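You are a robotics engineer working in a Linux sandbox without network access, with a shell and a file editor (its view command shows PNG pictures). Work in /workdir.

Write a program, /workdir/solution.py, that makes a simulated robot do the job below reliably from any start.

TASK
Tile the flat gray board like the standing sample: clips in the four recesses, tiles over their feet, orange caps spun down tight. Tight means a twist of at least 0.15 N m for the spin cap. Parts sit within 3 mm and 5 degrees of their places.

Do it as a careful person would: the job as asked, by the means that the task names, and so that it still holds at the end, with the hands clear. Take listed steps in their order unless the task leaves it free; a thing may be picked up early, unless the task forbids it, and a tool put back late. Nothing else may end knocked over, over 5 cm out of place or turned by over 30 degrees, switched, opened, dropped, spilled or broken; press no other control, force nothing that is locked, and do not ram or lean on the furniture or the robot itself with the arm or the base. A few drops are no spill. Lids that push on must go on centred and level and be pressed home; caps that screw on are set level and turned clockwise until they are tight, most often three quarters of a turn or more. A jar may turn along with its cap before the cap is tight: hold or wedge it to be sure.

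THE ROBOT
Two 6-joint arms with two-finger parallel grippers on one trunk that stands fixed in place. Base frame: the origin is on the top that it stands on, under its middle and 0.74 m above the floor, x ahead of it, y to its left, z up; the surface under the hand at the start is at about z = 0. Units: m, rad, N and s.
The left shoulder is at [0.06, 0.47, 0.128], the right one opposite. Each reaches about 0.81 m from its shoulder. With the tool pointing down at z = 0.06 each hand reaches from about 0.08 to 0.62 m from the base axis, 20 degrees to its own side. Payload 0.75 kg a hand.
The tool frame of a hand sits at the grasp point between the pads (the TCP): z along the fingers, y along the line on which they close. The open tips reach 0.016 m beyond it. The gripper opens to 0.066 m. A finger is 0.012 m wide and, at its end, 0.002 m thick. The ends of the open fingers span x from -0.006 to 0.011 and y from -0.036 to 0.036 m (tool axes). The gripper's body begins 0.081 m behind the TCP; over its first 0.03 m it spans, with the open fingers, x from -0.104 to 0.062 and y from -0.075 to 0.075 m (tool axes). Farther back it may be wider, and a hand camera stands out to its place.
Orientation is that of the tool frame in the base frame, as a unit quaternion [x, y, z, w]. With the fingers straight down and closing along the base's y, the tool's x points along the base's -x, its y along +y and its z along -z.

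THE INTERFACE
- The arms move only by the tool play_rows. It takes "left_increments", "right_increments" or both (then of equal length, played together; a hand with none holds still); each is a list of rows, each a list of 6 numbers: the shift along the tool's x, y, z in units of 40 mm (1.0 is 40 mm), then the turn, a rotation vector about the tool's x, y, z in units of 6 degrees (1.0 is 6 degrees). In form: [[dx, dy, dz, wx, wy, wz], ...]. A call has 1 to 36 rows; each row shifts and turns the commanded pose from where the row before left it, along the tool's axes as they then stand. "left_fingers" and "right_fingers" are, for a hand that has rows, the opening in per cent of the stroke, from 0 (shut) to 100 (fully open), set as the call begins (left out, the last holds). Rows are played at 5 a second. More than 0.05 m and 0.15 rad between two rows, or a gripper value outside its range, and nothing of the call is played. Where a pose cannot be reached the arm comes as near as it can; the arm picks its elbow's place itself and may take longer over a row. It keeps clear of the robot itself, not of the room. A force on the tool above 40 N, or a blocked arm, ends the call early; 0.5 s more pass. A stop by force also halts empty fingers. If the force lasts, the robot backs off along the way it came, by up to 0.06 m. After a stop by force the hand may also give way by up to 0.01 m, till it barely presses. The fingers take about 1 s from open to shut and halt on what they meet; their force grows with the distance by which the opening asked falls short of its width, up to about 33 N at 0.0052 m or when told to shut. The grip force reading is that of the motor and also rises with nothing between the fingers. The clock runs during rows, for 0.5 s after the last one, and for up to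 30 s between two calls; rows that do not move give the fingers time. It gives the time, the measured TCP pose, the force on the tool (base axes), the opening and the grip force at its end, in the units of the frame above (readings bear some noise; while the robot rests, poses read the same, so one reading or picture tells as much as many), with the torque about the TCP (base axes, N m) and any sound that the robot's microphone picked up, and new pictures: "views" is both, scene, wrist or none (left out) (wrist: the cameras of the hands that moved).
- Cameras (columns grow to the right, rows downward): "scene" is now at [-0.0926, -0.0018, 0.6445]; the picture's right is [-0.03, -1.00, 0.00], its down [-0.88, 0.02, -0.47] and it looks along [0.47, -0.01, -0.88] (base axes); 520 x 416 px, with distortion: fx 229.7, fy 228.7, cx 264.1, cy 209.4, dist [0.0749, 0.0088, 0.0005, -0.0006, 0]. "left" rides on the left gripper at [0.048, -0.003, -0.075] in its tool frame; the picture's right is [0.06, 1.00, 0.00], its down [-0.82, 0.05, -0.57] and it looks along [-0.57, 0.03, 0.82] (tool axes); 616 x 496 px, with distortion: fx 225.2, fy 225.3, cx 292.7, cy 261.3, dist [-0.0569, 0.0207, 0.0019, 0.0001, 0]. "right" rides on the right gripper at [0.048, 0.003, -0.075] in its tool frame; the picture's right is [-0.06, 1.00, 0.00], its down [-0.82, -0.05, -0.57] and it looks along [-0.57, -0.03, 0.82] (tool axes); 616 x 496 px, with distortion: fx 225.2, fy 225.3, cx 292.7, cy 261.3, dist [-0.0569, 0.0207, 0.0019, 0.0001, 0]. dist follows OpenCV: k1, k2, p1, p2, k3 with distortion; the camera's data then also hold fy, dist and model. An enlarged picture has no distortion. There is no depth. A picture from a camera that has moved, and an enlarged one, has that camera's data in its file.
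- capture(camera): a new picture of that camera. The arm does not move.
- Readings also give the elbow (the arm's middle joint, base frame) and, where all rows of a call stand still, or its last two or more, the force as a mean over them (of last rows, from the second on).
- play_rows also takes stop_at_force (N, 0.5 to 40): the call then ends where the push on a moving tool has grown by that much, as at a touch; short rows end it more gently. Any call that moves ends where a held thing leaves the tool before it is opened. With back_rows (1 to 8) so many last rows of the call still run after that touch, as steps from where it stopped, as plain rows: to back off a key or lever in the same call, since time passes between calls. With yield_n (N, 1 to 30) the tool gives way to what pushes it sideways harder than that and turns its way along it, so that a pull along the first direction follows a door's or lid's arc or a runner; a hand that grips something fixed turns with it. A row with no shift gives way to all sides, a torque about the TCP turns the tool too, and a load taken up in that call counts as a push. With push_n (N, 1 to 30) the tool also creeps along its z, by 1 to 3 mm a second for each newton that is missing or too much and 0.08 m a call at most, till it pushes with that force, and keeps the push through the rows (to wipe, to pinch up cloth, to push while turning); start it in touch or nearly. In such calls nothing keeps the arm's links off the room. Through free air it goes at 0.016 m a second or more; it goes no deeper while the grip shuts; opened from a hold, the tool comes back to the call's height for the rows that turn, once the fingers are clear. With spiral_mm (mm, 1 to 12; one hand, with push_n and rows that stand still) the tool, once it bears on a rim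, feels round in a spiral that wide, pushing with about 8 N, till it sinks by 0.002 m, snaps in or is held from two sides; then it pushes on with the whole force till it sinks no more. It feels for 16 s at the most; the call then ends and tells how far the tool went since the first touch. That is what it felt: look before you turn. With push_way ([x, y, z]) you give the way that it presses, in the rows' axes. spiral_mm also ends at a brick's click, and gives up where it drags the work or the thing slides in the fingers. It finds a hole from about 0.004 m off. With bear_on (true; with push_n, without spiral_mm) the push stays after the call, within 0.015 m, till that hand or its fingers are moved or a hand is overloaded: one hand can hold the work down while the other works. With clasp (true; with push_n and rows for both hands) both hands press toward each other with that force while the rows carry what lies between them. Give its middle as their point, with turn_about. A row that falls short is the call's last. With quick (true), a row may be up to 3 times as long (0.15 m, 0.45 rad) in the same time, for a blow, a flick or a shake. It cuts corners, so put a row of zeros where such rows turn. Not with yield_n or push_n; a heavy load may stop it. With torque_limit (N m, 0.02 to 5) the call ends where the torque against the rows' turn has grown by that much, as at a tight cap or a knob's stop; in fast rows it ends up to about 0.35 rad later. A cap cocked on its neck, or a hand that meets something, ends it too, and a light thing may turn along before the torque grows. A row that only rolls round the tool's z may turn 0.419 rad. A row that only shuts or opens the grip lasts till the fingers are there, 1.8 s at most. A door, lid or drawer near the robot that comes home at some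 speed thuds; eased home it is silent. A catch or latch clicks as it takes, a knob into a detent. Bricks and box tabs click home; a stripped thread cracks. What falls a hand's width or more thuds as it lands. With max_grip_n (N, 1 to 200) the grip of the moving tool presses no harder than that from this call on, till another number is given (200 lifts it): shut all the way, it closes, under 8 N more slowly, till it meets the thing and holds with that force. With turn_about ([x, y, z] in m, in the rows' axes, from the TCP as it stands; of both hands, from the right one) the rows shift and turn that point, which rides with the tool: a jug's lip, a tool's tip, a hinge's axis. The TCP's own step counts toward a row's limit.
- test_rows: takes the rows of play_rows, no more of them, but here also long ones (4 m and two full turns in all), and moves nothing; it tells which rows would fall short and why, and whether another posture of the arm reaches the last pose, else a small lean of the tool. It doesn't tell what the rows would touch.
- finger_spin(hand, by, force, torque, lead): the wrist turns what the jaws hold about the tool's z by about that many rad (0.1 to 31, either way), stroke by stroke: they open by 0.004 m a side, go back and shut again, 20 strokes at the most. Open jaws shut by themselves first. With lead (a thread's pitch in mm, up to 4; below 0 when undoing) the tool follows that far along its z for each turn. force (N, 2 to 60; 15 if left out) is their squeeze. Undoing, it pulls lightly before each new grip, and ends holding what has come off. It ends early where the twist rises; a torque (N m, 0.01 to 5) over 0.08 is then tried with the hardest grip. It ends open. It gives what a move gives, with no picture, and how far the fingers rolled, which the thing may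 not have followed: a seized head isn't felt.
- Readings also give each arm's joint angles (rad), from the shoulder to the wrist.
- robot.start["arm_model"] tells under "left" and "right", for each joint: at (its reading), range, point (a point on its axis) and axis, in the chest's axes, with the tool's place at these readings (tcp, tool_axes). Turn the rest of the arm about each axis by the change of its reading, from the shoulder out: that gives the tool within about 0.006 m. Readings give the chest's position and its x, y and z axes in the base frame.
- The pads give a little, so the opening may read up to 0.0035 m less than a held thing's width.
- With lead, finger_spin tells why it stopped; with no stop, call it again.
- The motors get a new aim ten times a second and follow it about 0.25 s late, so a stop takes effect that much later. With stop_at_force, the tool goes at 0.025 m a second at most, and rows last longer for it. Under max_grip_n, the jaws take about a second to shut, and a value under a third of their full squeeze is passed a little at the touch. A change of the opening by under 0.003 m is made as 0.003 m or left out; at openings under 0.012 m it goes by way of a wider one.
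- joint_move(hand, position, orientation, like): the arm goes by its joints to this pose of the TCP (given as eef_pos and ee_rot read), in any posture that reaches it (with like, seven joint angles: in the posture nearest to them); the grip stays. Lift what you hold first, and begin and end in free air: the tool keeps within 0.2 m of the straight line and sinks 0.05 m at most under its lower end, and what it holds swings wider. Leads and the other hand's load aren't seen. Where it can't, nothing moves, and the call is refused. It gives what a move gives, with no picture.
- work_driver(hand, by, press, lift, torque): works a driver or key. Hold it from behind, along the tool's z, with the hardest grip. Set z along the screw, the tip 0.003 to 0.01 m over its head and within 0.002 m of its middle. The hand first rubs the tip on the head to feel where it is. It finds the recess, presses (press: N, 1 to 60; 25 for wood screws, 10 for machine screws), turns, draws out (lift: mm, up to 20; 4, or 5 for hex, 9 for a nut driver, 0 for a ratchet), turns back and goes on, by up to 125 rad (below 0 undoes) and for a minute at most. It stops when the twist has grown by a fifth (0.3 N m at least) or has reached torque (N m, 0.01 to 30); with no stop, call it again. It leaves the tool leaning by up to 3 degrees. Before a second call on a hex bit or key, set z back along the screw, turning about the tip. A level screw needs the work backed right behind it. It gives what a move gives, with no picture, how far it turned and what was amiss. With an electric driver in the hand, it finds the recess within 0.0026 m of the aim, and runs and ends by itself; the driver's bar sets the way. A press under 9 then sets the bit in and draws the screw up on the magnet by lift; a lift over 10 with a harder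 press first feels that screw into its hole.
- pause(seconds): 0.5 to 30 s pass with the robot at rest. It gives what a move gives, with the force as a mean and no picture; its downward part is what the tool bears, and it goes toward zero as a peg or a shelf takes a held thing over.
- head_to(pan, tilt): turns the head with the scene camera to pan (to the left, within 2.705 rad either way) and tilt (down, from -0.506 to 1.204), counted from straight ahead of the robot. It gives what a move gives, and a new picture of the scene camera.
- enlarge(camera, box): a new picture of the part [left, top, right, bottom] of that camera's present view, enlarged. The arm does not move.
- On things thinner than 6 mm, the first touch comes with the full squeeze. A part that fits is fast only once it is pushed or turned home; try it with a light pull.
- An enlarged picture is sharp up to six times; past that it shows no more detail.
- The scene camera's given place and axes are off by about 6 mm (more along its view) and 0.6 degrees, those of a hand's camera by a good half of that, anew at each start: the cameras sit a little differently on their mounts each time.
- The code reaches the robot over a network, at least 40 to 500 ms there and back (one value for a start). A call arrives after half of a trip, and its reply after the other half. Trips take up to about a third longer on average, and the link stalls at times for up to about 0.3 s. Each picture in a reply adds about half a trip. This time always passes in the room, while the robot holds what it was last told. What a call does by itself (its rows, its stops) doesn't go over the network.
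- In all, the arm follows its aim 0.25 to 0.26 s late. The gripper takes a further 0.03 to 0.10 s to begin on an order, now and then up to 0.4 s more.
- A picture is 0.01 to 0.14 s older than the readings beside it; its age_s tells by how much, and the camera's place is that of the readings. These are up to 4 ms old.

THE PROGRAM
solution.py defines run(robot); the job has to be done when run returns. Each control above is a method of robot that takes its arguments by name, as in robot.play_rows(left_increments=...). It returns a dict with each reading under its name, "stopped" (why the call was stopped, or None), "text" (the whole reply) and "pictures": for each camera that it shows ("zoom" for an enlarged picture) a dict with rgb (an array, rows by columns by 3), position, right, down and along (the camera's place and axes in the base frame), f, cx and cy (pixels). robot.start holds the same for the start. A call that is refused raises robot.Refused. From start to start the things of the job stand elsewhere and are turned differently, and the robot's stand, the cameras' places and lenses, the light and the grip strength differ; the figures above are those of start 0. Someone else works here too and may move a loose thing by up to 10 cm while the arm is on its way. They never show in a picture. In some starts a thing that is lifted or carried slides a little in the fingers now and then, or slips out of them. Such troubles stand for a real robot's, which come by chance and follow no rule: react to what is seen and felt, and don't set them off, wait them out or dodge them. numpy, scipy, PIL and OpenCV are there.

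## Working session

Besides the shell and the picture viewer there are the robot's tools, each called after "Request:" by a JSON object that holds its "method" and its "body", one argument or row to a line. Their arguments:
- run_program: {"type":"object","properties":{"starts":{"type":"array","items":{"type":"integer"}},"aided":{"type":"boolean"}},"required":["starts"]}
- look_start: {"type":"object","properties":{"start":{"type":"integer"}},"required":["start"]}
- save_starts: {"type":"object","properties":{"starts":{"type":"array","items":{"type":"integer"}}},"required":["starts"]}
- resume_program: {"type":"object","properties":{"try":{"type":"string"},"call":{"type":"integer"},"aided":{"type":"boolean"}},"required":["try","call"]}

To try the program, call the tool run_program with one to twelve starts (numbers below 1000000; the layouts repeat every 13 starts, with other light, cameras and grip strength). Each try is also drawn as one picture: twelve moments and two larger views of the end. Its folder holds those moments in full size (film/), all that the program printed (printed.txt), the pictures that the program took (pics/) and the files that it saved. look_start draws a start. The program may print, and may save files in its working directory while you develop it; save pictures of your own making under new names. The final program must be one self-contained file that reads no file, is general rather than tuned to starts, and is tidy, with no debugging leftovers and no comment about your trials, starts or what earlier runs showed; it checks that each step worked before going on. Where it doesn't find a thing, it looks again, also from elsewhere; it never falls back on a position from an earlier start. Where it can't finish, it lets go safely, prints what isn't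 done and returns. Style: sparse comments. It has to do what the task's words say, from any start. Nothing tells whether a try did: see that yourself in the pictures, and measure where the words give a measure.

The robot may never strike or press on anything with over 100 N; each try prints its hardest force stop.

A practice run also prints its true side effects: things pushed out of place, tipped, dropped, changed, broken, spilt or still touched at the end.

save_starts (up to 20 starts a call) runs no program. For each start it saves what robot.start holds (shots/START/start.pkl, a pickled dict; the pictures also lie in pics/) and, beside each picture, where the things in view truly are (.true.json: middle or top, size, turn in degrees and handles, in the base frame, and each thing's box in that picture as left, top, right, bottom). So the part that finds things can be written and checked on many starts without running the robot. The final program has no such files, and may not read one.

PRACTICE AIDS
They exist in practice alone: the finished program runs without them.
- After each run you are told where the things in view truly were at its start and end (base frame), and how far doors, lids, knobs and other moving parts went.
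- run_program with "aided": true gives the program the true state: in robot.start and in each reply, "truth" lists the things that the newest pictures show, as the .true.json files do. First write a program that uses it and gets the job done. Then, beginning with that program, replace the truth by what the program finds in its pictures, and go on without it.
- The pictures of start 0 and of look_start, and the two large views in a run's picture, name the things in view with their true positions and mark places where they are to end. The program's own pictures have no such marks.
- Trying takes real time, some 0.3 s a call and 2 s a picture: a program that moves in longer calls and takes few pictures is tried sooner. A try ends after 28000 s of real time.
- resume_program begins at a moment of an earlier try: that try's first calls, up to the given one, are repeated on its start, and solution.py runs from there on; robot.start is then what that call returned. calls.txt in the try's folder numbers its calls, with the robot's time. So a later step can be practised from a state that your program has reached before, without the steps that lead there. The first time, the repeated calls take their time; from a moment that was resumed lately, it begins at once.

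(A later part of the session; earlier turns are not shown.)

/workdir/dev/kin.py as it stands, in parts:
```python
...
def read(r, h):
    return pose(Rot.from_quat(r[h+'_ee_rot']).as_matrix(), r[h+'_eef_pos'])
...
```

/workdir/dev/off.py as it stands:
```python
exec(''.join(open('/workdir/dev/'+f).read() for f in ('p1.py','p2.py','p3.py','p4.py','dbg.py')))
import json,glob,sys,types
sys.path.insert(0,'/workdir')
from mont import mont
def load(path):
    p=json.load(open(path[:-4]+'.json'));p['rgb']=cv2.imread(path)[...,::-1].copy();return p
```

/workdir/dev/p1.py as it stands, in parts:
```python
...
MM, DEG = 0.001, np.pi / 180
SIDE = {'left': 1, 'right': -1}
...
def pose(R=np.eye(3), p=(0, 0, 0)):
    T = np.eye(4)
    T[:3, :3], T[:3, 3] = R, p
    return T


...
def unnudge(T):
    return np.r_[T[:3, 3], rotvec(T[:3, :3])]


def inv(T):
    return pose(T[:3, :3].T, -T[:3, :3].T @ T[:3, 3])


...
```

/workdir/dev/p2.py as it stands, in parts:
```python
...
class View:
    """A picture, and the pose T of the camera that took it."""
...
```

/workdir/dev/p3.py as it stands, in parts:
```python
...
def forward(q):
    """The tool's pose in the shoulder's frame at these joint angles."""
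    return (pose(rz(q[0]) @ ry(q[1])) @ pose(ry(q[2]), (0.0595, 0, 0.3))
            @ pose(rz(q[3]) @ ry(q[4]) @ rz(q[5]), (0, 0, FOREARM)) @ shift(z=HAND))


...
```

```bash
cd /workdir && cat > tmp/t8.py <<'E'
exec(open('dev/off.py').read())
L=pickle.load(open('runs/010_start30/log.pkl','rb'))
P=lambda q:forward(q)[:3,3]*1000
np.set_printoptions(precision=1,suppress=True,linewidth=200,sign=' ',floatmode='fixed')
for l in L[:45]:
    j=np.delete(l[5],2)
    print('%-5s'%l[0],(l[2]-L[0][2])*1000,(j-L[0][2])*1000,(l[3]-j)*1000,P(l[3])-P(j),l[4])
E
python3 tmp/t8.py
```

```text
go    [ 0.0  0.0  0.0  0.0  0.0  0.0] [-0.5 -3.3  0.3 -1.4  1.3  0.6] [ 0.2 -0.2  2.3  0.4 -2.0 -0.8] [-0.2 -0.1 -0.6] [-2.1 -4.3 -1.7]
step  [ 1.0  2.0  2.0  2.0  2.0  2.0] [-0.5 -1.3  0.3 -1.4  1.3 -0.4] [ 0.4 -1.1  0.5  0.4 -1.3  0.4] [-0.1  0.3  0.4] [-0.8 -0.4  0.9]
step  [ 2.0  4.0  4.0  4.0  4.0  4.0] [-0.5 -1.3  0.3  1.6  3.3 -0.4] [ 0.2 -0.2  0.7  0.2 -0.9 -0.4] [-0.1  0.1 -0.1] [ 0.6 -0.9  0.9]
step  [ 3.0  6.0  6.0  6.0  6.0  6.0] [-0.5 -1.3  0.3  3.6  3.3 -0.4] [ 0.2  0.4  0.4  0.6  0.4  1.8] [-0.3 -0.0 -0.3] [-0.1 -0.2  1.1]
step  [ 4.0  8.0  8.0  8.0  8.0  8.0] [ 1.5  1.7  2.3  3.6  5.3  0.6] [-0.1  0.2 -0.6  1.4 -1.4 -0.5] [ 0.1  0.5  0.1] [ 0.1 -0.6  0.0]
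step  [  5.0  10.0  10.0  10.0  10.0  10.0] [ 1.5  3.7  2.3  5.6  6.3  9.6] [ 0.3  0.2  0.3  0.7  0.6 -0.9] [-0.4 -0.0 -0.2] [-0.9 -0.3  0.8]
pause [  5.0  10.0  10.0  10.0  10.0  10.0] [  1.5   5.7   2.3  10.6  12.3   9.6] [-0.3  1.4 -1.1  1.4 -0.1 -0.1] [ 0.1  0.3 -0.3] [-0.6 -0.1  0.4]
step  [  6.0  12.0  12.0  12.0  12.0  12.0] [  3.5   7.7   5.3  10.6  12.3   9.6] [-0.8 -2.2  2.3 -0.2 -2.6 -1.0] [ 0.3 -0.3  0.4] [ 0.6  1.7  1.7]
step  [  7.0  14.0  14.0  14.0  14.0  14.0] [  4.5   8.7   9.3  12.6  13.3   9.6] [-0.6 -0.1  0.4 -0.2  1.0 -0.3] [ 0.1 -0.4 -0.0] [-0.7 -2.3 -0.4]
step  [  8.0  16.0  16.0  16.0  16.0  16.0] [  6.5  10.7  11.3  15.6  15.3  11.6] [-0.0  0.4 -2.6 -0.2  1.0 -0.5] [ 0.3  0.4  0.5] [ 0.6  0.0  1.2]
step  [  9.0  18.0  18.0  18.0  18.0  18.0] [  6.5  13.7  11.3  15.6  17.3  11.6] [ 0.5  1.9 -1.9 -0.6  2.0  0.2] [-0.1  0.1 -0.4] [-1.0 -0.9  0.1]
step  [ 10.0  20.0  20.0  20.0  20.0  20.0] [  8.5  15.7  16.3  19.6  17.3  18.6] [-1.0 -1.1  0.8  0.5 -1.6  0.9] [ 0.4 -0.1  0.3] [ 1.4  0.6  1.3]
pause [ 10.0  20.0  20.0  20.0  20.0  20.0] [  8.5  15.7  16.3  20.6  19.3  18.6] [-0.6 -0.1 -0.0 -0.0 -1.7  1.2] [ 0.4  0.1  0.0] [ 0.3 -0.6  0.6]
step  [  9.0  18.0  18.0  18.0  18.0  18.0] [  8.5  15.7  16.3  19.6  24.3  18.6] [-0.5 -1.3  3.4 -0.2 -4.7  1.6] [ 0.2 -0.1 -0.4] [-3.2 -3.8 -0.3]
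step  [  8.0  16.0  16.0  16.0  16.0  16.0] [  8.5  15.7  16.3  15.6  24.3  20.6] [-1.9 -0.7  0.8  1.7 -2.2 -1.3] [ 0.6 -0.1  0.1] [-2.1 -2.6  0.3]
step  [  7.0  14.0  14.0  14.0  14.0  14.0] [  8.5  15.7  16.3  15.6  19.3  13.6] [-0.8  0.2 -0.2  0.7 -1.0 -0.1] [ 0.3  0.1 -0.1] [-0.9 -1.9 -0.2]
step  [  6.0  12.0  12.0  12.0  12.0  12.0] [  8.5  15.7  14.3  15.6  19.3  13.6] [-1.6 -0.6  2.7  2.3 -3.5 -1.2] [ 0.2 -0.2 -0.5] [-1.7 -1.6 -0.8]
step  [  5.0  10.0  10.0  10.0  10.0  10.0] [  8.5  15.7  14.3  10.6  17.3  13.6] [-0.3  0.9 -0.5 -1.1 -0.2  0.7] [ 0.4 -0.1 -0.3] [-1.3 -1.2 -0.7]
pause [  5.0  10.0  10.0  10.0  10.0  10.0] [  8.5  15.7  12.3  10.6  17.3  13.6] [-1.1  1.0 -0.4  0.4 -0.7 -0.4] [ 0.5 -0.1 -0.4] [-1.6 -2.0 -0.9]
step  [ 4.0  8.0  8.0  8.0  8.0  8.0] [  8.5  15.7  11.3   8.6   8.3  13.6] [-1.3  0.8 -0.2  0.3 -0.6 -0.1] [ 0.5 -0.2 -0.4] [ 0.2 -0.5 -1.0]
step  [ 3.0  6.0  6.0  6.0  6.0  6.0] [  4.5  15.7   7.3   8.6  10.3   9.6] [ 1.3  0.1  1.1 -0.1 -1.2  2.6] [-0.5  0.3 -0.4] [-2.7 -1.6 -1.6]
step  [ 2.0  4.0  4.0  4.0  4.0  4.0] [  4.5  15.7   7.3   7.6   6.3   9.6] [ 0.4  0.6 -0.3 -2.0  0.3  2.5] [ 0.1 -0.1 -0.2] [-1.3 -0.1 -1.9]
step  [ 1.0  2.0  2.0  2.0  2.0  2.0] [  3.5  15.7   7.3   3.6   6.3   0.6] [-0.1  0.1 -0.3  1.4 -1.2  1.6] [ 0.0  0.4  0.0] [-0.8 -0.3 -1.0]
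step  [ 0.0  0.0  0.0  0.0  0.0  0.0] [ 1.5 15.7  2.3  3.6  6.3 -0.4] [-0.3  0.8 -0.2  0.5 -0.9  0.6] [ 0.2  0.2 -0.3] [-0.4 -0.6 -1.7]
pause [ 0.0  0.0  0.0  0.0  0.0  0.0] [ 1.5 15.7  0.3  1.6  6.3 -0.4] [ 0.4  0.4  0.9  0.1 -1.3  0.5] [-0.2  0.1 -0.5] [-0.8  0.0 -1.3]
step  [-1.0 -2.0 -2.0 -2.0 -2.0 -2.0] [-0.5 15.7 -1.7  0.6  6.3 -0.4] [ 0.3 -0.8  0.4  0.3 -1.5 -0.0] [-0.0  0.3  0.3] [-1.0 -1.5 -1.3]
step  [-2.0 -4.0 -4.0 -4.0 -4.0 -4.0] [-0.5 15.7 -4.7 -1.4  1.3 -2.4] [-1.2  0.4 -2.5  1.1  2.2 -2.1] [ 0.4 -0.0  0.5] [-0.2  2.0 -1.1]
step  [-3.0 -6.0 -6.0 -6.0 -6.0 -6.0] [-2.5 13.7 -8.7 -5.4  1.3 -2.4] [ 1.9  0.9 -0.4 -0.1  0.6  1.7] [-0.8  0.5 -0.3] [-0.2 -1.5 -2.2]
step  [-4.0 -8.0 -8.0 -8.0 -8.0 -8.0] [-3.5 13.7 -9.7 -6.4 -1.7 -4.4] [-0.2  0.5 -0.1  0.1  0.7  0.8] [-0.0 -0.2 -0.2] [ 2.7  2.4 -0.5]
step  [ -5.0 -10.0 -10.0 -10.0 -10.0 -10.0] [ -3.5  12.7  -9.7  -6.4  -3.7 -14.4] [-1.2 -0.9  1.0  0.9 -2.4 -0.3] [ 0.5 -0.0  0.1] [ 1.1  2.1 -1.7]
pause [ -5.0 -10.0 -10.0 -10.0 -10.0 -10.0] [ -5.5  12.7  -9.7  -6.4  -3.7 -14.4] [ 0.9 -2.1  1.6  0.5 -3.8 -0.1] [-0.2  0.6  0.5] [ 0.7  1.4 -0.5]
step  [ -6.0 -12.0 -12.0 -12.0 -12.0 -12.0] [ -5.5   5.7  -9.7 -10.4 -12.7 -14.4] [ 1.0  1.1 -1.3  0.2  0.5  1.1] [-0.3  0.5 -0.2] [ 2.8  4.8 -0.1]
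step  [ -7.0 -14.0 -14.0 -14.0 -14.0 -14.0] [ -7.5   5.7  -9.7 -10.4 -12.7 -14.4] [ 0.4  0.8 -1.8  0.3  1.2 -1.5] [-0.1  0.3  0.1] [ 0.2  0.7 -1.7]
step  [ -8.0 -16.0 -16.0 -16.0 -16.0 -16.0] [ -9.5   5.7 -13.7 -10.4 -12.7 -14.4] [ 0.7 -0.6  2.2 -0.5 -1.3 -0.2] [-0.4 -0.1 -0.3] [-0.4 -0.5 -2.3]
step  [ -9.0 -18.0 -18.0 -18.0 -18.0 -18.0] [ -9.5   1.7 -13.7 -13.4 -14.7 -16.4] [ 0.5  0.7  1.2 -0.6 -1.2  0.9] [-0.1 -0.0 -0.7] [ 1.8  2.3 -1.5]
step  [-10.0 -20.0 -20.0 -20.0 -20.0 -20.0] [ -9.5   1.7 -13.7 -17.4 -17.7 -23.4] [-0.1 -0.8  1.5  0.4 -2.6  1.0] [ 0.1  0.1 -0.0] [ 1.1  1.6 -1.2]
pause [-10.0 -20.0 -20.0 -20.0 -20.0 -20.0] [ -9.5   1.7 -15.7 -17.4 -19.7 -23.4] [-1.3 -0.3  0.9  2.5  1.1 -0.7] [-0.1 -0.5 -0.1] [ 0.9  1.5 -1.8]
step  [ -7.5 -15.0 -15.0 -15.0 -15.0 -15.0] [ -9.5   0.7 -15.7 -17.4 -15.7 -16.4] [-0.7 -0.6  2.0  0.3 -2.3  0.5] [ 0.2 -0.2 -0.3] [ 0.3 -0.4 -1.2]
step  [ -5.0 -10.0 -10.0 -10.0 -10.0 -10.0] [ -7.5   0.7 -11.7 -13.4 -14.7 -14.4] [-0.7 -1.2  2.2  1.4 -1.7 -2.2] [-0.1 -0.2 -0.1] [ 1.4  0.7 -1.1]
step  [-2.5 -5.0 -5.0 -5.0 -5.0 -5.0] [ -7.5   0.7 -11.7  -6.4  -7.7  -7.4] [ 0.2 -0.2  0.4 -0.1 -0.5  0.2] [-0.1  0.1 -0.0] [ 0.6  1.5 -0.1]
step  [-0.0  0.0 -0.0 -0.0 -0.0  0.0] [-2.5  0.7 -1.7 -3.4 -7.7 -4.4] [ 0.4 -0.3 -0.6  0.8  0.1  2.9] [-0.2  0.3  0.3] [ 1.8  1.4  0.7]
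step  [ 2.5  5.0  5.0  5.0  5.0  5.0] [-2.5  0.7 -1.7  3.6  3.3  2.6] [ 0.9 -1.2  0.4  0.2  0.0  0.4] [-0.4  0.2  0.5] [ 0.7  1.1  0.9]
pause [ 2.5  5.0  5.0  5.0  5.0  5.0] [-0.5  0.7  0.3  3.6  3.3  4.6] [ 1.1 -0.5  0.7 -1.4 -0.6  1.1] [-0.3  0.1  0.0] [ 1.1  1.0  0.3]
step  [  5.0  10.0  10.0  10.0  10.0  10.0] [ 1.5  1.7  5.3  8.6  5.3  4.6] [-0.3 -0.8  1.7  1.3 -2.7 -0.2] [-0.1  0.1 -0.1] [ 0.9 -0.1  0.4]
step  [  7.5  15.0  15.0  15.0  15.0  15.0] [  6.5   8.7  11.3  10.6  10.3  14.6] [-1.0  0.5 -2.1  1.2 -0.0  2.1] [ 0.5  0.3  0.3] [-0.1 -0.4  1.5]
```

```bash
cd /workdir && cat > tmp/t9.py <<'E'
exec(open('dev/off.py').read())
np.set_printoptions(precision=2,suppress=True,linewidth=200)
def rd(r,h): return pose(Rotation.from_quat(r[h+'_ee_rot']).as_matrix(),r[h+'_eef_pos'])
for h in SIDE:
    M=[]
    for s in range(33):
        d=pickle.load(open(f'shots/{s}/start.pkl','rb'))
        M.append(unnudge(inv(rd(d,h))@View(d['pictures'][h]).T))
    M=np.array(M);print(h,M.mean(0)*[1e3,1e3,1e3,1,1,1],M.mean(0)[3:].round(5).tolist(),M.std(0)*U)
    L=pickle.load(open('runs/004_start1/log.pkl','rb'));A=[];b=[];R=[]
    for tag,hh,cmd,r in L:
        if 't' in r and h in r.get('pictures',{}):
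            T=rd(r,h);C=View(r['pictures'][h]).T
            A.append(np.hstack([T[:3,:3],np.eye(3)]));b.append(C[:3,3]-T[:3,3]);R.append(unnudge(inv(T)@C)[3:])
    A=np.vstack(A);b=np.concatenate(b)
    x=np.linalg.lstsq(A,b,rcond=0.02)[0];print(len(b)//3,x*1000,(A@x-b).reshape(-1,3).std(0)*1000,np.std(R,0)/DEG)
E
python3 tmp/t9.py
```

```text
left [ 47.89  -2.8  -74.54  -0.49  -0.46   1.46] [-0.48941, -0.4611, 1.45914] [0.83 0.77 0.17 0.08 0.07 0.06]
33 [ 47.86  -2.86 -37.2    0.36  -1.    37.29] [0.2  0.36 0.13] [0.07 0.06 0.04]
right [ 47.98   2.91 -75.28  -0.47  -0.5    1.57] [-0.46813, -0.49787, 1.57462] [0.59 0.63 0.19 0.08 0.07 0.07]
33 [ 47.95   2.86 -37.59   0.7    0.52  37.63] [0.21 0.33 0.15] [0.06 0.07 0.06]
```

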